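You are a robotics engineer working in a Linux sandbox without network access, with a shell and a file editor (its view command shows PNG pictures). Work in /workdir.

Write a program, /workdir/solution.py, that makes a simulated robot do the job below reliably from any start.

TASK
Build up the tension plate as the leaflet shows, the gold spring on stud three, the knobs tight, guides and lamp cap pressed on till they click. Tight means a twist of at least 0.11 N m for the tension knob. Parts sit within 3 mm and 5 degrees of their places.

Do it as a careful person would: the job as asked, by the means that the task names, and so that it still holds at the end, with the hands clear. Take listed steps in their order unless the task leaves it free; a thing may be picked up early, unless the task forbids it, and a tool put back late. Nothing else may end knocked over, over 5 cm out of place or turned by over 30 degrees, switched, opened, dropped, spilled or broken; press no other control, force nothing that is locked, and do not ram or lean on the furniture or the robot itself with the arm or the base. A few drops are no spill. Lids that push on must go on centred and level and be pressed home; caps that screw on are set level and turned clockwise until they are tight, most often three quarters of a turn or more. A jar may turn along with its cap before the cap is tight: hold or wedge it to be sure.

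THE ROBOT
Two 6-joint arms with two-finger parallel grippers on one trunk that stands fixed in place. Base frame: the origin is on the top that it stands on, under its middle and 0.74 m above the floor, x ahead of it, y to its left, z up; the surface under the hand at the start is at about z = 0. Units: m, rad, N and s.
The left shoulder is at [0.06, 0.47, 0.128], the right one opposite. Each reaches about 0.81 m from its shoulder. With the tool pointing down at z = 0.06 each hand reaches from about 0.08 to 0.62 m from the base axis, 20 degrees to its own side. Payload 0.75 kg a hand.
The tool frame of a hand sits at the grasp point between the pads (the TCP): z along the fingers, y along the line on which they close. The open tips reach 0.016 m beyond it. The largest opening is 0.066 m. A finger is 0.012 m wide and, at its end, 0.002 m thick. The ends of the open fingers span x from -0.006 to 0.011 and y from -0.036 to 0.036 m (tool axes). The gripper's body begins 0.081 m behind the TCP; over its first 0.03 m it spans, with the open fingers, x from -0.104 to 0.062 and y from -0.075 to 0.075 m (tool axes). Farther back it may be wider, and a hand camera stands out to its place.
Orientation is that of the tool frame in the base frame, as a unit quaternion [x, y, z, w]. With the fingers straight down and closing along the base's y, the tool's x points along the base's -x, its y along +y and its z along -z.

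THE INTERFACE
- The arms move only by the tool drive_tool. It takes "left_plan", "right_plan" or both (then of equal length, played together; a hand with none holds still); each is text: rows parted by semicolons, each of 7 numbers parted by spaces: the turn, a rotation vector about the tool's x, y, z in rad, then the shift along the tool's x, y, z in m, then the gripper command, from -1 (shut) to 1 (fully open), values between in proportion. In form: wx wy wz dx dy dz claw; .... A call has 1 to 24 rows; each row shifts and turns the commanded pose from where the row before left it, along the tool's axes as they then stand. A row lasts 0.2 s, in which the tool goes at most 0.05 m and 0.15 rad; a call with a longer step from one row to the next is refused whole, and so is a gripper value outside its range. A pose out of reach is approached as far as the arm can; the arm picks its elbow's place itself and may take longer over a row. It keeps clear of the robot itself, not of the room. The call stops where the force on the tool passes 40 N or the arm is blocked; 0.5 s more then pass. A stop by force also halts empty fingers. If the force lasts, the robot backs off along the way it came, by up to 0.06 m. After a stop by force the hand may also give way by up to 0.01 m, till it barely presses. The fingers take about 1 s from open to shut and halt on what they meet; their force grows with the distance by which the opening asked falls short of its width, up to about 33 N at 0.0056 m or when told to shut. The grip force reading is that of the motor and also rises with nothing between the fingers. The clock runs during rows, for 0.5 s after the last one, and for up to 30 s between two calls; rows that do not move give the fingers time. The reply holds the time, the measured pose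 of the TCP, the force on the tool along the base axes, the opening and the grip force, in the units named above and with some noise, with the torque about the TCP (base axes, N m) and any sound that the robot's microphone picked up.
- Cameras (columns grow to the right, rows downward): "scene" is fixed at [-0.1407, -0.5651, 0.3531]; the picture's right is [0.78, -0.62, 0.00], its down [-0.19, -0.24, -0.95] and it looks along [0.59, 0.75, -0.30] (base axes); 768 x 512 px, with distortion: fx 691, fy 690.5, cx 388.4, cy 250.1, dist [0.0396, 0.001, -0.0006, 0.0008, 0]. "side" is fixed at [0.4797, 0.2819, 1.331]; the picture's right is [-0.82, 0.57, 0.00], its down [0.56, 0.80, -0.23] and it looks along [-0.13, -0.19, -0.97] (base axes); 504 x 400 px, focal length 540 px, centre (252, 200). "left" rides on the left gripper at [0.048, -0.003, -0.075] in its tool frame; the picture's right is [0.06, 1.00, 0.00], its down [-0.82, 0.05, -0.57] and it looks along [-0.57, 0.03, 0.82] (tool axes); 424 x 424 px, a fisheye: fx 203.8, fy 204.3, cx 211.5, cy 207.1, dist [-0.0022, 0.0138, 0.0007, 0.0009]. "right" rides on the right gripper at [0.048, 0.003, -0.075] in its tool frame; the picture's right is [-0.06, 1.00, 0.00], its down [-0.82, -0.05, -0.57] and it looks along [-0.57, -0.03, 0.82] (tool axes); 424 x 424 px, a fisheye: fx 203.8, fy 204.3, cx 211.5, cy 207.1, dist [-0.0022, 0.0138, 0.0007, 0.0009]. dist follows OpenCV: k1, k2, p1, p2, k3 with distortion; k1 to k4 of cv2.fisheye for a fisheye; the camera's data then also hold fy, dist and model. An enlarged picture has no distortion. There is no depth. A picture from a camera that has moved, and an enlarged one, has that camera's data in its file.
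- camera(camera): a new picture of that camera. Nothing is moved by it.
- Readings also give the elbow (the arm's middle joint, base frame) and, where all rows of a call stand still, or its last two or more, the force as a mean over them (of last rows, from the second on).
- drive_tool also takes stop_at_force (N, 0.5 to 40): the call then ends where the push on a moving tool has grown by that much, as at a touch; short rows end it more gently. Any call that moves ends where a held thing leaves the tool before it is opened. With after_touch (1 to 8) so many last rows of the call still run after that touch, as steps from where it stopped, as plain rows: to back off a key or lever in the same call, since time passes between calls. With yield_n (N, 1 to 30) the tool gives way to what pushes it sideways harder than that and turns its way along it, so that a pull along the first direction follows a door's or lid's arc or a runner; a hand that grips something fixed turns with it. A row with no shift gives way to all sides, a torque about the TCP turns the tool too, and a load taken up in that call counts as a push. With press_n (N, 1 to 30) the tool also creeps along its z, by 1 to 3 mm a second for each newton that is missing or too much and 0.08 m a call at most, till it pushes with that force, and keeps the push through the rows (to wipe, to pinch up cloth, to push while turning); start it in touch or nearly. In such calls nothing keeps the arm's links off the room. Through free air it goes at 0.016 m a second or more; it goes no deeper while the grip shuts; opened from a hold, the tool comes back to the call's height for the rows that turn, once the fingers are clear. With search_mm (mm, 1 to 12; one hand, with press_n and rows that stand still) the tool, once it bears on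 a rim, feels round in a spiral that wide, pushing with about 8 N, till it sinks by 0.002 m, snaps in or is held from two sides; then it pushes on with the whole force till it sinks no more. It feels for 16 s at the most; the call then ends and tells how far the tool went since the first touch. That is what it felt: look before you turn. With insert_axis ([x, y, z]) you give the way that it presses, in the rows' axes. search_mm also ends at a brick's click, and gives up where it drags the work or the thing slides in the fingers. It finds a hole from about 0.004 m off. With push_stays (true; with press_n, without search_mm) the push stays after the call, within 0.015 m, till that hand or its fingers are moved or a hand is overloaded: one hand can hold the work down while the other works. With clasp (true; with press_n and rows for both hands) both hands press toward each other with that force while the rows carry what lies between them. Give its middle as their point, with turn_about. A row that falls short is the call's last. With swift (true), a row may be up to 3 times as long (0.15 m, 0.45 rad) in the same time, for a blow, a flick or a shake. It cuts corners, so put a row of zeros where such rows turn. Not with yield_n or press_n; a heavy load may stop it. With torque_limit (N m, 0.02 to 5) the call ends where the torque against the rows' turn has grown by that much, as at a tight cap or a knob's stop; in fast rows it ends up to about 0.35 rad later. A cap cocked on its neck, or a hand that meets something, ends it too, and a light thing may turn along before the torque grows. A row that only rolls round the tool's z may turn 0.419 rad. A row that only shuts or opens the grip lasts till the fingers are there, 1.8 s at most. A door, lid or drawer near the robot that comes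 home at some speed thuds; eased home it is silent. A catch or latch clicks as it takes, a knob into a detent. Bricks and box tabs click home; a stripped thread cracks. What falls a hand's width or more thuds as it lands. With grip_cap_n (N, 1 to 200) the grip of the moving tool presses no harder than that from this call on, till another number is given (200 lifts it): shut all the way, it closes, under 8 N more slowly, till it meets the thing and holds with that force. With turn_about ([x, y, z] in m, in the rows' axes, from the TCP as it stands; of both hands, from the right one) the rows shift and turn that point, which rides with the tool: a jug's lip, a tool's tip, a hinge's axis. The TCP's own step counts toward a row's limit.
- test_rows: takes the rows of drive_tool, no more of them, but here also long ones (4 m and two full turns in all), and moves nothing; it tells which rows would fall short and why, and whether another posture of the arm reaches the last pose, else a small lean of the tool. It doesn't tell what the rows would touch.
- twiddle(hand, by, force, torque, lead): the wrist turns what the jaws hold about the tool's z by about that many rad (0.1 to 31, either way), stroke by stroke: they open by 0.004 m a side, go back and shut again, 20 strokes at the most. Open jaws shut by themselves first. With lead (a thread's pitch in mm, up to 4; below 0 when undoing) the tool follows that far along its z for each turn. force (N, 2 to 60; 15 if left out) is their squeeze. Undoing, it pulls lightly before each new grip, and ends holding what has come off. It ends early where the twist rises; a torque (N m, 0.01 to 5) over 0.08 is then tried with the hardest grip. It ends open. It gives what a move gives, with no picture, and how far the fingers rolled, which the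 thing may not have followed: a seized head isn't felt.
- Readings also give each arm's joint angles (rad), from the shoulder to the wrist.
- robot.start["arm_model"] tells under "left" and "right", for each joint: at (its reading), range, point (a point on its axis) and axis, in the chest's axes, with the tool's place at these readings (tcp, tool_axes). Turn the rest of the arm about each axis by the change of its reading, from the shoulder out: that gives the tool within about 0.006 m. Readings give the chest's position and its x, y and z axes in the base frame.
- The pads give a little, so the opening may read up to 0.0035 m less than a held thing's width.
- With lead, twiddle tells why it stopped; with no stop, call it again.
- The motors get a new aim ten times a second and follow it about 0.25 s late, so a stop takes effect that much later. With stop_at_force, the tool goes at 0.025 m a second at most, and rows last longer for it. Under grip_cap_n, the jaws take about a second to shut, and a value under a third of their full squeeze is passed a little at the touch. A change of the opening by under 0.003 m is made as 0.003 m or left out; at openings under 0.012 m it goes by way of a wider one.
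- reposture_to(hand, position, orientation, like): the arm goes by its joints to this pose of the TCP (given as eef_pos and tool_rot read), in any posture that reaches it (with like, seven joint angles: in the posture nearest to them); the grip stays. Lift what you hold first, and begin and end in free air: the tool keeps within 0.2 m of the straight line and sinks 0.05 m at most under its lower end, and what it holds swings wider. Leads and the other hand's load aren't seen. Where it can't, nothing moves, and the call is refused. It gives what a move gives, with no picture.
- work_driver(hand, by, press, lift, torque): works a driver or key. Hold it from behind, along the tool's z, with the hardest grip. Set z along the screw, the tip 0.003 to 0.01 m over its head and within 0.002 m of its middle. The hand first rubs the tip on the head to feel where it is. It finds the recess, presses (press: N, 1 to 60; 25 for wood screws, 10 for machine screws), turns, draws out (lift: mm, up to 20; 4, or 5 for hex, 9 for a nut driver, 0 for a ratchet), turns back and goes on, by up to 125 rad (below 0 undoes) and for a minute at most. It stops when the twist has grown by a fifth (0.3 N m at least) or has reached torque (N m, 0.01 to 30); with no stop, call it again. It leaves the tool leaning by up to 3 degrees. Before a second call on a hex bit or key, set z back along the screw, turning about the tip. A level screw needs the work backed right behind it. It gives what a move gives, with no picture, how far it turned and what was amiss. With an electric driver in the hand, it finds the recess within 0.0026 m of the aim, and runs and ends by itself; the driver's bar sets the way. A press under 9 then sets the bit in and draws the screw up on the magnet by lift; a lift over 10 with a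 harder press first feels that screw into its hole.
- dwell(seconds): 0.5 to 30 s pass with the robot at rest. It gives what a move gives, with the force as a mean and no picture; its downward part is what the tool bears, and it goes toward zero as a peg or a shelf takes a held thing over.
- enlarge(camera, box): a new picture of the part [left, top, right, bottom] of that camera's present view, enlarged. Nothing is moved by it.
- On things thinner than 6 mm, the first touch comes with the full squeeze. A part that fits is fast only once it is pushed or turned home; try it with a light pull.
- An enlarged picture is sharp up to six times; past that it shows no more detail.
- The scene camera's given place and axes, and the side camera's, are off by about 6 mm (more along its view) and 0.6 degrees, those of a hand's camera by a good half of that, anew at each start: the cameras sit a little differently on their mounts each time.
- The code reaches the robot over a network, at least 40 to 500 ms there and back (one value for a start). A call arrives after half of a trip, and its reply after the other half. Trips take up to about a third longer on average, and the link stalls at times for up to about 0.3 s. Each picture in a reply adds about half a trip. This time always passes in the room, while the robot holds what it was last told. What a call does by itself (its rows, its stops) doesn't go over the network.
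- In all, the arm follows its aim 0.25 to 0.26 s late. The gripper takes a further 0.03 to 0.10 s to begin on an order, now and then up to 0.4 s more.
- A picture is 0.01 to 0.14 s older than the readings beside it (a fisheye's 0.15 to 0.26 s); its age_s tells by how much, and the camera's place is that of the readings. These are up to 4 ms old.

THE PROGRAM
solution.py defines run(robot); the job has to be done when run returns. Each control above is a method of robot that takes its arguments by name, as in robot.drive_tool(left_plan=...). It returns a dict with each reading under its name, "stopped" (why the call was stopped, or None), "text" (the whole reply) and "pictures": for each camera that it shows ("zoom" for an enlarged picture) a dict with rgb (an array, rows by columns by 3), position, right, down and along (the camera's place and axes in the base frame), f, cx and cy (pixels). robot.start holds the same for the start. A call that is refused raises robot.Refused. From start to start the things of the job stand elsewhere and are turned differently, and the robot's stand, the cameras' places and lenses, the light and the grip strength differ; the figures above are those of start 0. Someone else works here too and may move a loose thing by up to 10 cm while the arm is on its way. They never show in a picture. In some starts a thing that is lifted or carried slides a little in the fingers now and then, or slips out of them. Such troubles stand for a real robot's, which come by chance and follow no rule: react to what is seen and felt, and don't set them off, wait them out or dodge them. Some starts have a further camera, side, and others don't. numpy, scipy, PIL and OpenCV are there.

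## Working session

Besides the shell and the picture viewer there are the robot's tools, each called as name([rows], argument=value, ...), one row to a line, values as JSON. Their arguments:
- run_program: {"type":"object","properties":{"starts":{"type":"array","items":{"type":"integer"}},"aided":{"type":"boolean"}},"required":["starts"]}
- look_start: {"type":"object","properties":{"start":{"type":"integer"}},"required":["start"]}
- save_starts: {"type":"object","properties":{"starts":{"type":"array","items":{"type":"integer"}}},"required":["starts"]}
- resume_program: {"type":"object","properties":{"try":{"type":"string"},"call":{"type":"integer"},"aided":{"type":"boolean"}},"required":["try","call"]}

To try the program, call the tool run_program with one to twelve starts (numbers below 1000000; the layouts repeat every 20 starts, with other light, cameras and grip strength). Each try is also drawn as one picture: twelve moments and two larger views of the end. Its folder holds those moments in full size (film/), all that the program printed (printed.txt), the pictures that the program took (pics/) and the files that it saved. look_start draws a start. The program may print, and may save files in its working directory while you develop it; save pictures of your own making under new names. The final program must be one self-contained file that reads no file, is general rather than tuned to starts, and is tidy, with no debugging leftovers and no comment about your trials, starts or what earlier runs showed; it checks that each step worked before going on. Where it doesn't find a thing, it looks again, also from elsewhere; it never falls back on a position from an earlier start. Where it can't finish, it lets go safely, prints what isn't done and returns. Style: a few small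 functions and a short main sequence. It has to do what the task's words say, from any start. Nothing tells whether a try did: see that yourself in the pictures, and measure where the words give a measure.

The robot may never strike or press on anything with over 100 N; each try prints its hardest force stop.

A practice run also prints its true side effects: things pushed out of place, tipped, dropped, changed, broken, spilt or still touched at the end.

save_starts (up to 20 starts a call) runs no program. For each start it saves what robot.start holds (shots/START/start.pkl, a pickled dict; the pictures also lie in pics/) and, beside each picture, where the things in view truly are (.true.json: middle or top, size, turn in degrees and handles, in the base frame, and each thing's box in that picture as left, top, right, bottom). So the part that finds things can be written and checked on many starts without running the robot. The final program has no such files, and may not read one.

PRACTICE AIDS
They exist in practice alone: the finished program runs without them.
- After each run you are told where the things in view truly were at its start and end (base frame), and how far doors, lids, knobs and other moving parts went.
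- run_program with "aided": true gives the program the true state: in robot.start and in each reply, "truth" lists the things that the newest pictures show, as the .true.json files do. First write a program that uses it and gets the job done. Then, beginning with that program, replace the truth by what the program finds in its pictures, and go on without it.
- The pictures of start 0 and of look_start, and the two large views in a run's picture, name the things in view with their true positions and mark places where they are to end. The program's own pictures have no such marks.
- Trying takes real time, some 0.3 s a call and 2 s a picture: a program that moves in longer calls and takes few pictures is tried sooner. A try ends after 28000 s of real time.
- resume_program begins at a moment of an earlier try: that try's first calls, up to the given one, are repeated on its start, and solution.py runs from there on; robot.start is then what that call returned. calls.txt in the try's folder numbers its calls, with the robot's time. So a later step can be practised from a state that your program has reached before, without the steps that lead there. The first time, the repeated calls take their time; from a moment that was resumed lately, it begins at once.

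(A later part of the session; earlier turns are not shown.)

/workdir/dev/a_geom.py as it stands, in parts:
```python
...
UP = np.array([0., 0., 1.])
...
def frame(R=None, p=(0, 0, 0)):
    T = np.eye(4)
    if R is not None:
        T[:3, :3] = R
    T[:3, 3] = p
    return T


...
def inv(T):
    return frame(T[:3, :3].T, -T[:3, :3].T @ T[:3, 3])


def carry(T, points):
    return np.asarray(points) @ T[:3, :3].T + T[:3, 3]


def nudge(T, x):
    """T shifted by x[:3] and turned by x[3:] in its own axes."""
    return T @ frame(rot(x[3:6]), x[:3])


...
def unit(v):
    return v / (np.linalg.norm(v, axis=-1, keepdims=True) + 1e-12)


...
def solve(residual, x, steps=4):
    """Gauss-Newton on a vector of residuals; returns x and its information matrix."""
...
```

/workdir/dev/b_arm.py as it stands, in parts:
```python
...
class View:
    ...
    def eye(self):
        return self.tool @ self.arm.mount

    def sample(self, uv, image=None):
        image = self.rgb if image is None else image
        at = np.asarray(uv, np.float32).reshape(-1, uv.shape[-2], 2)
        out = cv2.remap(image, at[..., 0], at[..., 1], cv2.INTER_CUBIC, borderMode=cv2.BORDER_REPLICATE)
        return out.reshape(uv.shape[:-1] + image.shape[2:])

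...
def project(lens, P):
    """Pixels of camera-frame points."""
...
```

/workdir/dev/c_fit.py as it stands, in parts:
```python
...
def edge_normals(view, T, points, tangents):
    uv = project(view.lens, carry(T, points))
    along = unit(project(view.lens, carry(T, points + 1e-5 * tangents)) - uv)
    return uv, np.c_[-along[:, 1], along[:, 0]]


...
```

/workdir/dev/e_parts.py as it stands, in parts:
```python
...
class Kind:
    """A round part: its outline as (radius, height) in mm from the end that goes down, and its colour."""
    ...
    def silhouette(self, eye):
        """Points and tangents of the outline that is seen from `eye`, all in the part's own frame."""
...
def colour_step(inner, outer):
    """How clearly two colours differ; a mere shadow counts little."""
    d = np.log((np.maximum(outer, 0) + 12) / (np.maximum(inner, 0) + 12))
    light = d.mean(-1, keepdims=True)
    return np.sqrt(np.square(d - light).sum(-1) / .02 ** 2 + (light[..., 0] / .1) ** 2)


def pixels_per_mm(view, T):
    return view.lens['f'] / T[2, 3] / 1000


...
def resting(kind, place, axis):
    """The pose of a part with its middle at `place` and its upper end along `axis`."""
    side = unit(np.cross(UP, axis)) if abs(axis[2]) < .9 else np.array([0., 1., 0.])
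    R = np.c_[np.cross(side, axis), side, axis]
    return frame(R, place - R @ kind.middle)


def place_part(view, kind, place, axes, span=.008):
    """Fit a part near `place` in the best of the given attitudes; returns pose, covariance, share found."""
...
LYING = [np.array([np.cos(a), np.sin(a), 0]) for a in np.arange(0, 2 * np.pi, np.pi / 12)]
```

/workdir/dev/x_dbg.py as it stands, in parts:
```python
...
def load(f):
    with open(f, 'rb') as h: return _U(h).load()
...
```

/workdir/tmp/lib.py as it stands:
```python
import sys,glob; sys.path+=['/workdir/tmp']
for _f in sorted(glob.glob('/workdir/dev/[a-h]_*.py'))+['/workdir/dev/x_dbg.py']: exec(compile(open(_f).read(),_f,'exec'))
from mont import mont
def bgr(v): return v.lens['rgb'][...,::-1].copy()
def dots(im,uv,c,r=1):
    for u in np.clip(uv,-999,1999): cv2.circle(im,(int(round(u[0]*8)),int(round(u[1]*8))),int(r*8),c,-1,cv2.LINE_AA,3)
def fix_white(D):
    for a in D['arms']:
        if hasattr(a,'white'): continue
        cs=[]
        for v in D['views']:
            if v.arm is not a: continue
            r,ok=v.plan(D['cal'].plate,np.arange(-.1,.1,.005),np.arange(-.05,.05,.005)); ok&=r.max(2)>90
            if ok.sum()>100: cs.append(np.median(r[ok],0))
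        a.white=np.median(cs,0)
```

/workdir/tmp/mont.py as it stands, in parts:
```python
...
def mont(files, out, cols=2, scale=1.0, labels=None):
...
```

View /workdir/start0/pics/000_scene.png

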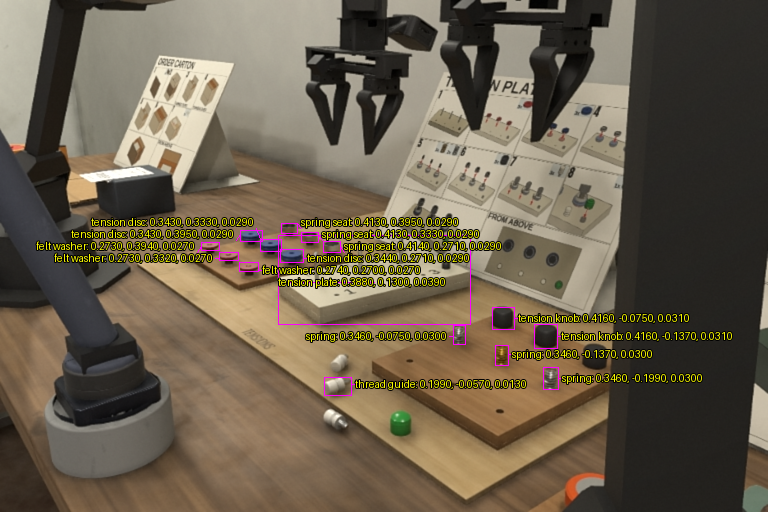

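View /workdir/tmp/b.png

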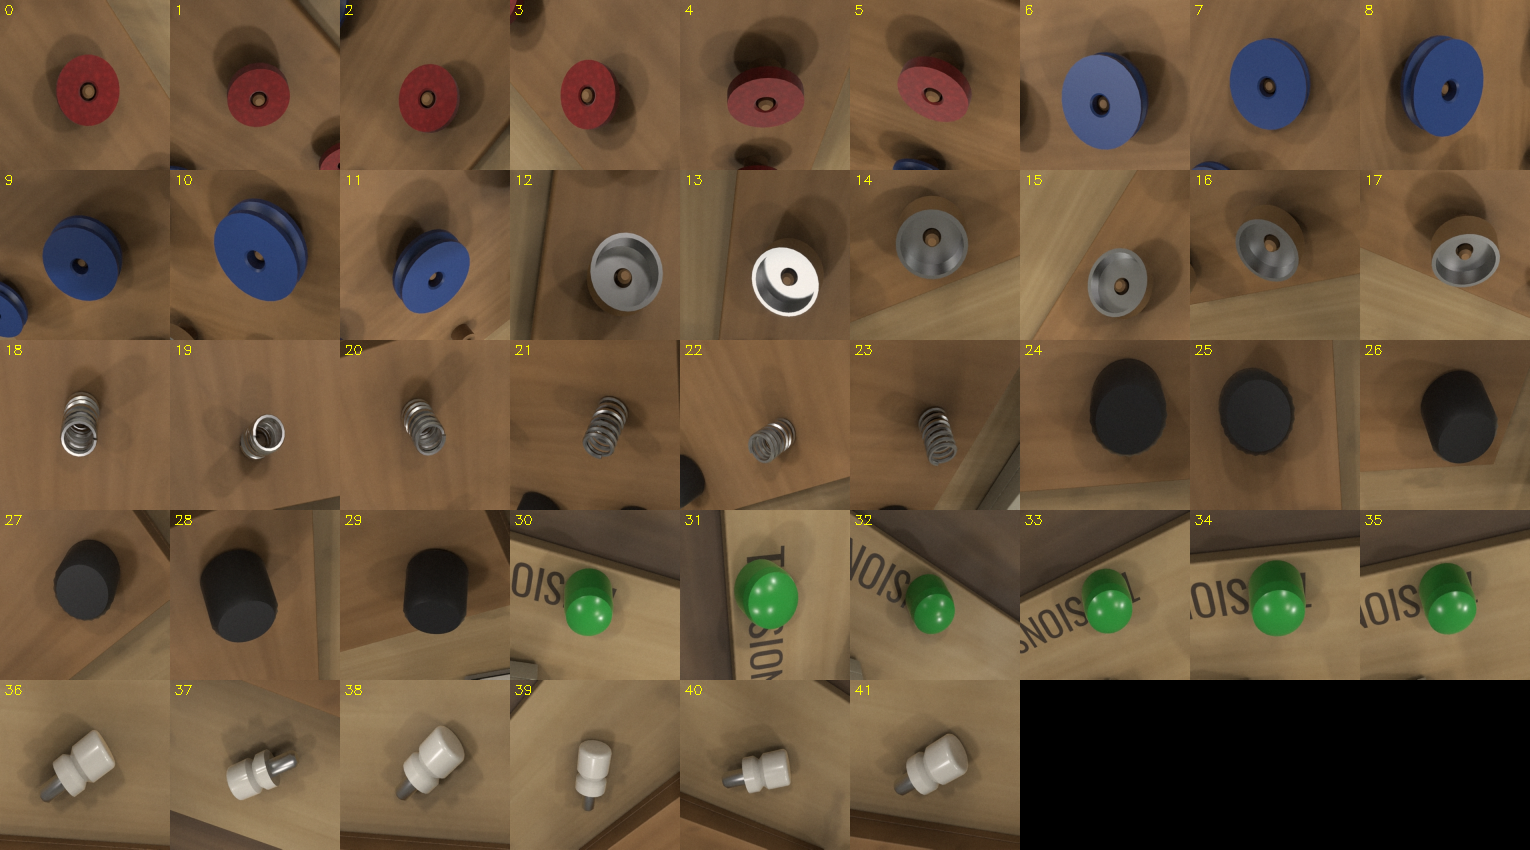

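```bash
cd /workdir && cat tmp/mont.py; ls shots shots/0 shots/0/pics; python3 -c "
import json
d=json.load(open('shots/0/pics/000_scene.true.json')) if False else None
"; ls shots/0/pics; cat runs/014_start19/printed.txt | cut -c1-260
```

```text
import sys, cv2, numpy as np
def mont(files, out, cols=2, scale=1.0, labels=None):
    ims=[]
    for i,f in enumerate(files):
        im=cv2.imread(f) if isinstance(f,str) else f
        if im is None: continue
        if scale!=1: im=cv2.resize(im,None,fx=scale,fy=scale,interpolation=cv2.INTER_AREA if scale<1 else cv2.INTER_CUBIC)
        im=im.copy()
        lab = labels[i] if labels else (f[-28:] if isinstance(f,str) else str(i))
        cv2.putText(im,str(lab),(4,14),cv2.FONT_HERSHEY_SIMPLEX,0.45,(0,255,255),1)
        ims.append(im)
    h=max(i.shape[0] for i in ims); w=max(i.shape[1] for i in ims)
    rows=(len(ims)+cols-1)//cols
    M=np.zeros((rows*h,cols*w,3),np.uint8)
    for k,im in enumerate(ims):
        M[k//cols*h:k//cols*h+im.shape[0],k%cols*w:k%cols*w+im.shape[1]]=im
    cv2.imwrite(out,M)
if __name__=='__main__':
    mont(sys.argv[4:],sys.argv[1],int(sys.argv[2]),float(sys.argv[3]))
shots:
0
1
10
11
12
13
14
15
16
17
18
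19
2
3
4
5
6
7
8
9

shots/0:
pics
start.pkl

shots/0/pics:
000_left.json
000_left.png
000_left.true.json
000_right.json
000_right.png
000_right.true.json
000_scene.json
000_scene.png
000_scene.true.json
000_side.json
000_side.png
000_side.true.json
000_left.json
000_left.png
000_left.true.json
000_right.json
000_right.png
000_right.true.json
000_scene.json
000_scene.png
000_scene.true.json
000_side.json
000_side.png
000_side.true.json
felt washer [299.37 444.2   27.  ] [297.9  445.25  27.  ] 0.41935483870967744
   lower (0.1 -0.9 9.2) (0.1 0.1 5.6) (0.7 0.0 3.7) (0.5 0.2 0.8) (-0.4 0.4 -0.1)
at 320.0 tips [297.5  445.67  23.93] F [1.0, -0.2, 0.7] open 0.0399 grip 0.0 None []
shut 323.7 tips [296.67 445.76  23.22] F [0.1, -0.2, 4.7] open 0.0254 grip 10.3 None []
held [ 2.18 -0.51 14.22]
up 326.0 tips [290.49 446.71  47.38] F [0.3, 0.6, -1.6] open 0.0254 grip 9.3 None []
plate [-0.11 -0.21 -0.2  -1.05  3.06  0.09] [0.84 0.84 0.11 0.73] [0.16 0.08 0.19 2.36 1.95 1.  ]
   lower (1.6 1.1 9.6) (0.6 0.0 8.1) (0.8 -0.3 6.4) (0.5 -0.2 3.9) (0.4 -0.1 2.0) (0.0 0.2 0.6)
gate 343.0 tips [322.74 137.73  70.92] F [0.3, 0.0, 1.3] open 0.0251 grip 9.6 None []
   lower (-0.1 0.2 38.2) (-0.2 -0.7 34.6) (-0.1 -0.2 18.3) (0.1 -0.4 12.5) (-0.1 -0.0 6.1) (0.1 -0.0 3.7) (-0.1 0.0 0.3)
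down 353.7 tips [322.71 137.62  30.57] F [0.6, 0.1, 1.5] open 0.0251 grip 9.9 None []
open 356.1 tips [325.21 137.97  30.81] F [2.4, -0.8, 4.7] open 0.0356 grip 0.1 None []
tension disc [367.36 444.08  29.  ] [364.17 445.47  29.  ] 0.7033898305084746
   lower (0.4 -0.8 9.3) (-0.5 -0.3 5.8) (0.2 -0.4 3.4) (0.1 0.0 0.6) (-0.2 0.1 0.4) (-0.5 0.8 -0.8)
at 429.2 tips [363.63 446.31  23.73] F [-0.6, 0.0, 1.3] open 0.0459 grip 0.0 None []
shut 433.0 tips [364.23 446.83  23.46] F [0.3, -1.7, 4.8] open 0.03 grip 13.1 None []
held [ 3.46 -1.36 14.46]
up 435.2 tips [357.04 446.66  46.16] F [0.2, -0.1, -2.1] open 0.03 grip 12.7 None []
plate [-0.22 -0.06  0.1  -0.19  0.18  0.12] [0.8  0.86 0.04 0.78] [0.18 0.09 0.2  2.29 2.21 1.08]
   lower (2.1 0.7 10.2) (1.0 0.7 7.2) (-0.9 0.9 5.7) (-0.6 0.5 4.2) (-0.2 -0.2 3.2) (-0.8 -0.2 0.4)
gate 451.8 tips [322.27 136.15  71.  ] F [-0.2, -0.8, 1.5] open 0.03 grip 12.2 None []
   lower (-0.2 -0.6 35.7) (0.5 -1.3 32.1) (-0.1 0.1 17.8) (0.4 -0.3 12.0) (-0.2 0.4 6.9) (0.7 -0.4 2.4) (0.1 -0.4 0.5) (-0.1 0.2 -0.7)
down 463.7 tips [323.01 136.62  32.67] F [0.1, -1.0, 0.9] open 0.03 grip 12.9 None []
open 466.2 tips [322.78 136.84  32.26] F [-0.1, -0.9, 0.2] open 0.0419 grip 0.0 None []
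spring seat [440.61 443.83  29.  ] [431.13 446.74  29.  ] 0.4421052631578947
   lower (-0.8 0.2 9.3) (0.1 0.1 6.2) (0.3 0.2 3.2) (0.5 0.3 1.0) (0.2 0.2 -0.2)
at 546.0 tips [431.31 446.96  26.28] F [1.2, 0.9, 1.9] open 0.0399 grip 0.0 None []
shut 549.7 tips [431.05 447.4   24.78] F [1.5, -0.6, 2.6] open 0.0244 grip 12.6 None []
held [ 3.33 -0.66 15.78]
up 552.0 tips [424.46 447.66  45.36] F [0.4, 0.0, -1.8] open 0.0244 grip 12.5 None []
plate [ 0.18  0.09 -0.42 -0.65  0.46 -0.03] [0.82 0.89 0.11 0.78] [0.18 0.09 0.2  2.32 2.26 0.97]
   lower (2.5 1.2 11.5) (0.9 -0.5 7.1) (0.7 -0.2 5.7) (0.0 0.8 3.6) (-0.4 0.1 2.9) (0.2 -0.8 1.4)
gate 567.9 tips [322.97 135.46  72.89] F [0.3, 0.1, 1.6] open 0.0244 grip 12.5 None []
   lower (-0.5 -0.2 27.0) (0.2 -0.6 24.9) (0.3 -0.4 19.1) (0.5 -0.6 12.0) (0.3 -0.7 6.2) (0.4 -0.7 3.2) (0.4 -0.7 0.8) (0.4 -0.7 0.5) (0.4 -0.7 0.3)
down 581.2 tips [323.32 135.66  42.54] F [2.5, -2.2, 10.0] open 0.0244 grip 12.5 None []
open 583.6 tips [321.11 139.68  39.07] F [-0.2, -0.5, 1.1] open 0.0356 grip 0.0 None []
silver spring [368.92  34.59  30.  ] [367.5   37.48  30.  ] 0.5344827586206896
   lower (0.5 0.4 5.7) (0.5 0.6 5.5) (1.1 -0.1 5.1) (1.5 -0.3 2.9) (0.9 0.6 -0.1)
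at 650.8 tips [368.41  38.08  29.86] F [-0.3, 0.6, 0.1] open 0.0271 grip 0.0 None []
shut 654.6 tips [367.35  39.17  27.09] F [-0.4, 1.1, 1.9] open 0.0119 grip 10.3 None []
held [ 3.26 -1.71 22.09]
up 657.1 tips [364.75  43.18  40.47] F [0.4, -0.4, -1.1] open 0.0119 grip 10.0 None []
plate [ 0.04 -0.1   0.3   0.13  0.38  0.02] [0.81 0.97 0.32 0.76] [0.19 0.09 0.23 2.38 2.59 1.02]
   lower (-0.0 -1.1 11.7) (-0.4 -0.3 8.4) (0.3 0.3 5.7) (0.1 0.4 4.4) (0.4 0.6 2.0) (0.1 0.9 0.7)
gate 674.2 tips [322.72 137.44  78.73] F [0.7, -0.6, 0.0] open 0.0119 grip 10.3 None []
   lower (0.3 0.6 25.6) (1.1 -0.1 23.6) (1.4 -0.4 17.5) (1.1 0.4 11.7) (0.3 0.8 5.7) (0.3 0.9 2.8) (0.8 0.1 1.5) (0.0 -0.5 -0.3)
down 686.0 tips [322.76 136.07  49.99] F [-0.3, -0.9, 1.2] open 0.0119 grip 10.7 None []
open 688.5 tips [325.03 136.07  50.31] F [1.6, -0.2, 4.5] open 0.0228 grip 0.1 None []
tension knob [441.42  34.09  30.5 ] [436.7   39.77  30.5 ] 0.5
   lower (-0.0 1.4 4.2) (0.1 1.4 5.6) (1.0 0.3 7.6) (2.9 -1.6 6.1) (1.3 0.7 -5.2)
at 759.0 tips [437.96  40.49  21.85] F [2.3, -4.0, -0.6] open 0.038 grip 0.1 None []
shut 762.4 tips [437.75  40.58  21.95] F [2.0, -1.8, 0.7] open 0.0221 grip 17.9 None []
held [ 4.45 -0.82 16.95]
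up 764.7 tips [434.86  43.22  41.75] F [-0.1, -1.1, -1.0] open 0.0221 grip 17.9 None []
plate [ 0.19 -0.12 -0.26  0.13 -0.33 -0.33] [0.8  0.95 0.23 0.78] [0.2  0.09 0.22 2.32 2.69 1.01]
   lower (2.3 -0.3 10.7) (0.9 -0.0 7.8) (-0.3 1.2 4.8) (-1.4 0.6 4.8) (-1.1 0.1 1.4) (-1.0 -0.1 0.2)
gate 782.2 tips [321.63 135.31  72.83] F [-0.3, 2.2, 0.4] open 0.0221 grip 18.1 None []
stopped stopped in row 3 (left hand): the force on the tool changed by as much as was asked; the commanded pose now lies on the row's line, as far along as the tool got
   lower (-0.6 -0.8 -0.7) (0.0 -1.8 -1.1) (0.8 -1.2 -3.9)
knob on 787.5 tips [323.45 134.24  68.79] F [0.3, -0.4, 2.7] open 0.0221 grip 17.7 stopped in row 3 (left hand): the force on the tool changed by as much as was asked; the commanded pose now lies on the row's line, as far along as the tool got ["stopped in row
twiddle 837.9 tips [320.12 140.82  54.35] F [0.2, -1.4, 0.3] open 0.0353 grip 0.0 None ['fingers rolled: 12.008', 'strokes: 6']
twiddle 887.2 tips [317.89 140.36  50.38] F [0.0, 0.2, 0.5] open 0.0327 grip 0.0 None ['fingers rolled: 12.008', 'strokes: 5']
twiddle 928.1 tips [317.8  136.66  51.37] F [-2.1, 0.6, 2.5] open 0.0205 grip 19.2 the grip shut on nothing ['fingers rolled: 6.458', 'strokes: 3', 'stopped: the grip shut on nothing']
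open 931.1 tips [318.05 136.39  50.25] F [-1.4, 1.9, 1.2] open 0.0343 grip 0.0 None []
lamp cap [212.72 227.55  16.  ] [212.89 227.87  16.  ] 0.47435897435897434
   lower (0.7 -0.3 9.4) (0.7 -0.3 5.9) (0.1 1.1 3.1) (-0.0 0.7 0.0)
at 984.5 tips [212.88 228.62  11.03] F [-0.3, 0.0, 1.4] open 0.033 grip 0.1 None []
shut 987.9 tips [212.69 228.69  10.87] F [-0.8, 0.5, 3.6] open 0.0182 grip 18.5 None []
held [ 3.21 -0.81 20.87]
up 990.1 tips [209.6  234.14  32.64] F [-0.5, 0.4, -1.6] open 0.0182 grip 18.2 None []
plate [  1.33  -2.92   0.31   0.31  -0.47 -28.36] [0.82 0.41 0.23 0.14] [0.1  0.09 0.22 2.81 1.65 0.84]
   lower (0.8 -3.3 10.5) (-0.4 -1.3 7.2) (-0.7 -0.8 6.2) (-0.7 -0.3 4.7) (0.8 0.5 2.7) (0.9 0.4 -0.2)
gate 1007.3 tips [275.66 188.16  44.65] F [0.4, -1.0, 0.5] open 0.0182 grip 18.1 None []
   lower (0.8 0.6 7.7) (0.9 0.5 6.4) (1.0 0.6 4.3) (1.1 0.4 2.5) (1.6 -0.0 1.5) (1.8 -0.0 1.4) (1.9 -0.1 1.3)
cap on 1017.8 tips [276.71 187.73  36.19] F [0.2, 2.2, 14.6] open 0.0182 grip 18.4 None []
press 1021.1 tips [276.44 186.59  30.53] F [-2.2, 6.1, 29.9] open 0.0182 grip 18.6 None []
open 1023.5 tips [281.51 187.48  30.98] F [1.0, 4.8, 24.6] open 0.0287 grip 0.0 None []
```

```bash
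cd /workdir && cat > tmp/p1.py <<'EOF'
exec(open('tmp/lib.py').read())
D=load('runs/014_start19/data.pkl')
M=D['multi']
print([ (v.lens['rgb'].shape, round(v.lens['f'])) for n,p,v in M[:6]])
ims=[]
for i in [4,5,8,10,12,16,19,21,25,28,31,34,36,37,39,40]:
    im=bgr(M[i][2]); h=im.shape[0]; c=im[h//6:-h//6,h//6:-h//6]
    c=cv2.resize(c,(380,380),interpolation=cv2.INTER_CUBIC)
    c=(255*(c/255.)**.7).astype(np.uint8)
    ims.append(c)
mont(ims,'tmp/a.png',4)
import json
for s in (19,):
    for cam in ('scene','side','left','right'):
        try: d=json.load(open(f'shots/{s}/pics/000_{cam}.true.json'))
        except Exception as e: continue
        for t in (d if isinstance(d,list) else d.get('things',d)): print(cam,{k:v for k,v in t.items() if k!='box'})
        break
EOF
python3 tmp/p1.py
```

```text
[((424, 424, 3), 849), ((424, 424, 3), 809), ((424, 424, 3), 799), ((424, 424, 3), 850), ((424, 424, 3), 1025), ((424, 424, 3), 959)]
scene {'name': 'tension plate', 'centre': [0.367, 0.161, 0.039], 'size': [0.23, 0.12, 0.066], 'yaw': -174.0, 'tilt': 0, 'foot_top_z': [0.006, 0.072]}
scene {'name': 'felt washer', 'centre': [0.289, 0.509, 0.027], 'size': [0.026, 0.026, 0.004], 'yaw': 0.0, 'tilt': 0, 'foot_top_z': [0.025, 0.029]}
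scene {'name': 'tension disc', 'centre': [0.359, 0.508, 0.029], 'size': [0.032, 0.03, 0.008], 'yaw': 0.0, 'tilt': 0, 'foot_top_z': [0.025, 0.033]}
scene {'name': 'spring seat', 'centre': [0.429, 0.508, 0.029], 'size': [0.026, 0.025, 0.008], 'yaw': 0.0, 'tilt': 0, 'foot_top_z': [0.025, 0.033]}
scene {'name': 'spring', 'centre': [0.358, -0.086, 0.03], 'size': [0.013, 0.013, 0.018], 'yaw': 0.0, 'tilt': 0, 'foot_top_z': [0.021, 0.039]}
scene {'name': 'felt washer', 'centre': [0.289, 0.447, 0.027], 'size': [0.026, 0.026, 0.004], 'yaw': 0.0, 'tilt': 0, 'foot_top_z': [0.025, 0.029]}
scene {'name': 'tension disc', 'centre': [0.359, 0.446, 0.029], 'size': [0.032, 0.03, 0.008], 'yaw': 0.0, 'tilt': 0, 'foot_top_z': [0.025, 0.033]}
scene {'name': 'spring seat', 'centre': [0.429, 0.446, 0.029], 'size': [0.026, 0.025, 0.008], 'yaw': 0.0, 'tilt': 0, 'foot_top_z': [0.025, 0.033]}
scene {'name': 'spring', 'centre': [0.358, 0.038, 0.03], 'size': [0.013, 0.013, 0.018], 'yaw': 0.0, 'tilt': 0, 'foot_top_z': [0.021, 0.039]}
scene {'name': 'felt washer', 'centre': [0.289, 0.385, 0.027], 'size': [0.026, 0.026, 0.004], 'yaw': 0.0, 'tilt': 0, 'foot_top_z': [0.025, 0.029]}
scene {'name': 'tension disc', 'centre': [0.359, 0.384, 0.029], 'size': [0.032, 0.03, 0.008], 'yaw': 0.0, 'tilt': 0, 'foot_top_z': [0.025, 0.033]}
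scene {'name': 'spring seat', 'centre': [0.429, 0.384, 0.029], 'size': [0.026, 0.025, 0.008], 'yaw': 0.0, 'tilt': 0, 'foot_top_z': [0.025, 0.033]}
scene {'name': 'spring', 'centre': [0.358, -0.024, 0.03], 'size': [0.013, 0.013, 0.018], 'yaw': 0.0, 'tilt': 0, 'foot_top_z': [0.021, 0.039]}
scene {'name': 'tension knob', 'centre': [0.428, 0.038, 0.031], 'size': [0.024, 0.023, 0.019], 'yaw': 0.0, 'tilt': 0, 'foot_top_z': [0.021, 0.04]}
scene {'name': 'thread guide', 'centre': [0.515, 0.219, 0.013], 'size': [0.013, 0.013, 0.027], 'yaw': 44.0, 'tilt': 90, 'foot_top_z': [0.006, 0.019]}
scene {'name': 'tension knob', 'centre': [0.428, -0.024, 0.031], 'size': [0.024, 0.023, 0.019], 'yaw': 0.0, 'tilt': 0, 'foot_top_z': [0.021, 0.04]}
```

View /workdir/tmp/a.png

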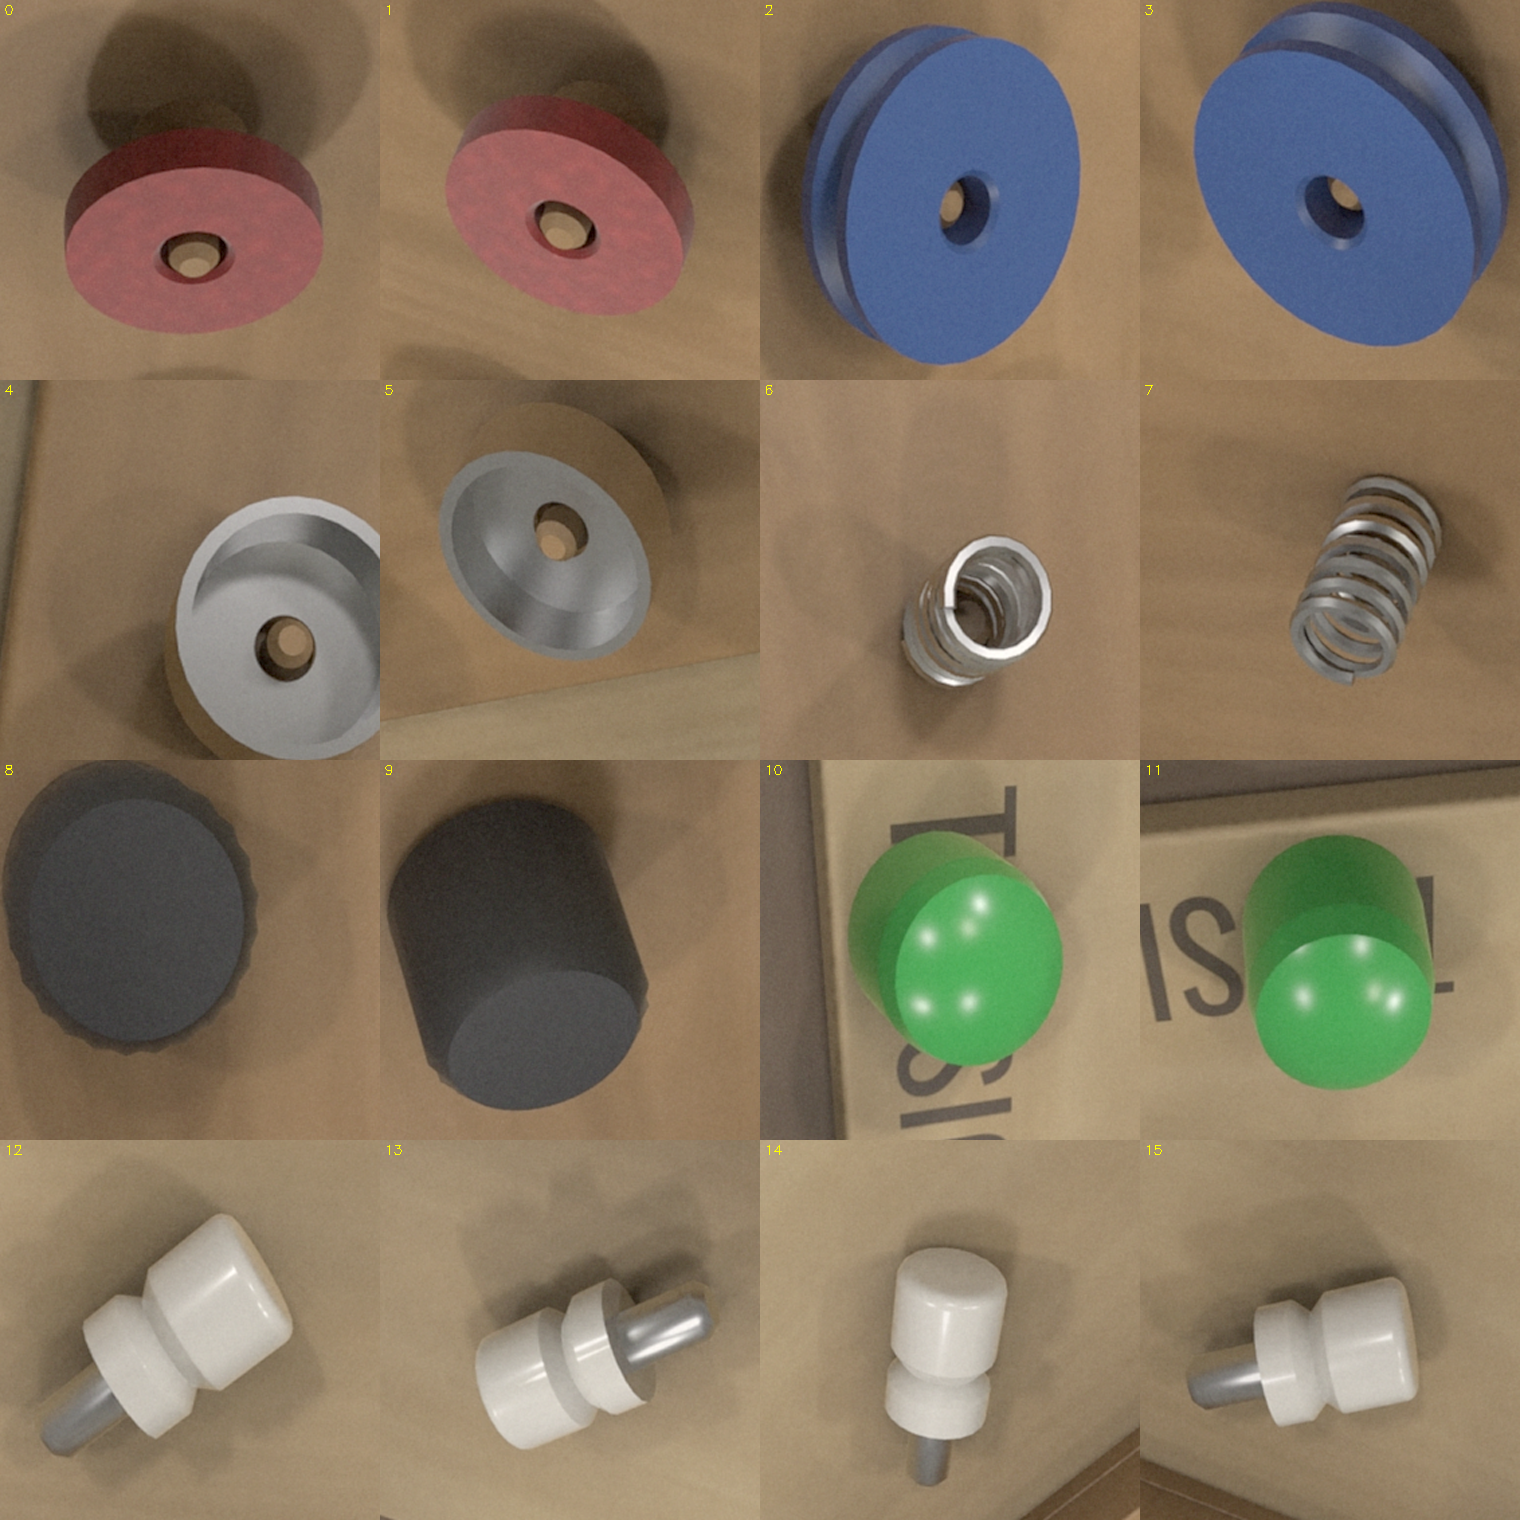

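```bash
cd /workdir && cat > tmp/p2.py <<'EOF'
exec(open('tmp/lib.py').read())
from scipy.optimize import least_squares
D=load('runs/014_start19/data.pkl'); M=D['multi']
# param outlines + rings
SH={
'felt washer':(lambda a:([(a[0],0),(a[0],a[1])],[(a[0],a[1])]),[13,4]),
'tension disc':(lambda a:([(a[0],0),(a[0],a[2]),(a[3],a[1]/2),(a[0],a[1]-a[2]),(a[0],a[1])],[(a[0],a[1])]),[16,8,1.3,13]),
'spring seat':(lambda a:([(a[0],0),(a[0],8)],[(a[0],8),(a[1],8),(a[2],a[3])]),[13,11.6,3.3,2.5]),
'silver spring':(lambda a:([(a[0],0),(a[0],a[1])],[(a[0],a[1])]),[6.4,18]),
'tension knob':(lambda a:([(a[0],0),(a[0],a[1]),(a[2],a[3])],[(a[2],a[3])]),[12,17,10.5,19]),
'lamp cap':(lambda a:([(a[0],0),(a[0],a[1]),(a[2],a[3]),(a[2]*.7,a[3]+(a[4]-a[3])*.55),(a[2]*.35,a[3]+(a[4]-a[3])*.9)],[(a[2],a[3])]),[9.5,13,8.7,17,20]),
'thread guide':(lambda a:([(2,0),(a[0],1),(a[0],a[1]),(a[2],a[1]+.01),(a[2],a[3]),(a[4],(a[3]+a[5])/2),(a[2],a[5]),(a[2],a[6]-.8),(a[2]-.8,a[6])],[]),[3,10,6.7,14,5.2,17.5,27]),
}
ims=[]
for name,(f,a0) in SH.items():
    V=[v for n,p,v in M if n==name]; p=[p for n,p,v in M if n==name][0]
    a=np.array(a0,float); K=Kind(name,'',f(a)[0],0,0)
    axes=LYING if 'guide' in name else [UP]
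    if 'guide' in name: p[2]=.012
    fits=[place_part(v,K,p,axes,.012) for v in V]
    # triangulate
    A=np.zeros((3,3));b=np.zeros(3)
    for v,ft in zip(V,fits):
        e=v.eye[:3,3]; d=unit(carry(ft[0],K.middle)-e); P=np.eye(3)-np.outer(d,d); A+=P;b+=P@e
    c=np.linalg.solve(A,b); ax=max(fits,key=lambda f:f[2])[0][:3,2] if 'guide' in name else UP
    T0=resting(K,c,ax); n=len(V); x=np.zeros(5+2*n)
    def pose(x,i): return frame(p=[*x[5+2*i:7+2*i],0])@inv(V[i].eye)@nudge(T0,np.r_[x[:5],0])
    for win in (1.5,1,.7,.5,.4,.3,.3,.3):
        obs=[]
        for i,v in enumerate(V):
            out,rings=f(a); K=Kind(name,'',out,0,0); T=pose(x,i); eye=inv(T)[:3,3]
            P,t=K.silhouette(eye); O=np.array(out)/1000
            if 'seat' in name: P,t=P[:0],t[:0]
            rh=np.c_[np.hypot(P[:,0],P[:,1]),P[:,2]]; ss=np.linspace(0,len(O)-1,100*(len(O)-1)+1); dense=np.c_[np.interp(ss,range(len(O)),O[:,0]),np.interp(ss,range(len(O)),O[:,1])]
            s=ss[np.linalg.norm(rh[:,None]-dense,axis=2).argmin(1)] if len(P) else np.zeros(0); ph=np.arctan2(P[:,1],P[:,0])
            for j,(r,h) in enumerate(rings):
                an=np.linspace(0,2*np.pi,int(r*6),endpoint=False); s=np.r_[s,np.full(len(an),len(O)+j)]; ph=np.r_[ph,an]; t=np.r_[t,np.c_[-np.sin(an),np.cos(an),0*an]]
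            def pts(a,s=s,ph=ph):
                o,rg=f(a); O=np.array(o+rg)/1000; r=np.interp(s,range(len(O)),O[:,0]); h=np.interp(s,range(len(O)),O[:,1]); return np.c_[r*np.cos(ph),r*np.sin(ph),h]
            uv,nn=edge_normals(v,T,pts(a),t); sc=pixels_per_mm(v,T); w=max(win*sc,1.5)
            q=np.arange(-w-2,w+2.01,.5); col=v.sample(uv[:,None]+q[None,:,None]*nn[:,None]); R=colour_step(col[:,:-4],col[:,4:])
            bi=np.clip((R*(1-.3*(q[2:-2]/w)**2)).argmax(1),1,len(q)-6); l,m,r_=(R[np.arange(len(bi)),bi+k] for k in(-1,0,1))
            d=q[bi+2]+.25*np.clip((l-r_)/np.minimum(l-2*m+r_,-1e-6),-2,2); ok=(m>1.5)&(m>=np.maximum(l,r_))
            obs.append((pts,uv+nn*d[:,None],nn,ok,sc))
        def res(z):
            x,a_=z[:5+2*n]*1e-3,z[5+2*n:]
            return np.r_[np.concatenate([((project(V[i].lens,carry(pose(x,i),o[0](a_)))-o[1])*o[2]).sum(1)[o[3]]/o[4]/(win/4) for i,o in enumerate(obs)]),z[5:5+2*n]/.2,(a_-a0)/1,z[3:5]/(100 if 'guide' in name else 3)]
        z=least_squares(res,np.r_[x*1e3,a],loss='cauchy').x; x,a=z[:5+2*n]*1e-3,z[5+2*n:]
    print(name,a,'foot',nudge(T0,np.r_[x[:5],0])[:3,3]*1e3,'axis',nudge(T0,np.r_[x[:5],0])[:3,2]*100,'view shifts',np.abs(x[5:]).mean()*1e3,np.abs(x[5:]).max()*1e3)
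    for i in (1,4):
        im=bgr(V[i]); uv=project(V[i].lens,carry(pose(x,i),obs[i][0](a))); c=uv.mean(0); s=3
        Mx=np.array([[s,0,190-s*c[0]],[0,s,190-s*c[1]]])*[[.5],[.5]]+[[0,0,95],[0,0,95]]
        im=cv2.warpAffine(im,Mx,(380,380),flags=cv2.INTER_CUBIC); im=(255*(im/255.)**.7).astype(np.uint8); dots(im,uv@Mx[:,:2].T+Mx[:,2],(0,255,255),.7); ims.append(im)
mont(ims,'tmp/a.png',4)
EOF
python3 tmp/p2.py
```

```text
felt washer [13.05  4.  ] foot [297.13 445.53  24.69] axis [  0.01  -0.4  100.  ] view shifts 0.3431128574299402 0.8248527495237677
tension disc [16.01  7.97  0.46 13.  ] foot [364.11 444.97  25.58] axis [ -0.03   0.21 100.  ] view shifts 0.3072576154973803 0.578572609854044
spring seat [13.14 13.14  3.35  2.06] foot [430.05 446.33  25.32] axis [  0.09  -0.24 100.  ] view shifts 0.6649421661593068 1.3121438352494694
silver spring [ 5.8  16.19] foot [365.72  36.31  22.29] axis [  0.65  -0.05 100.  ] view shifts 0.6440166047655547 1.8836578761481264
tension knob [11.75 14.87  9.92 17.89] foot [434.4   41.65  23.38] axis [  0.24  -0.19 100.  ] view shifts 0.7884764575577689 1.928643809467751
lamp cap [ 9.45  8.82  8.74 13.76 19.77] foot [213.01 227.7    6.68] axis [ -0.34  -0.42 100.  ] view shifts 0.19503017343983822 0.5151157458935475
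thread guide [ 2.23  9.56  6.46 13.62  4.86 17.6  26.44] foot [245.61   1.32  13.13] axis [-66.52  74.67   0.7 ] view shifts 0.22234190615757543 0.6246276998225616
```

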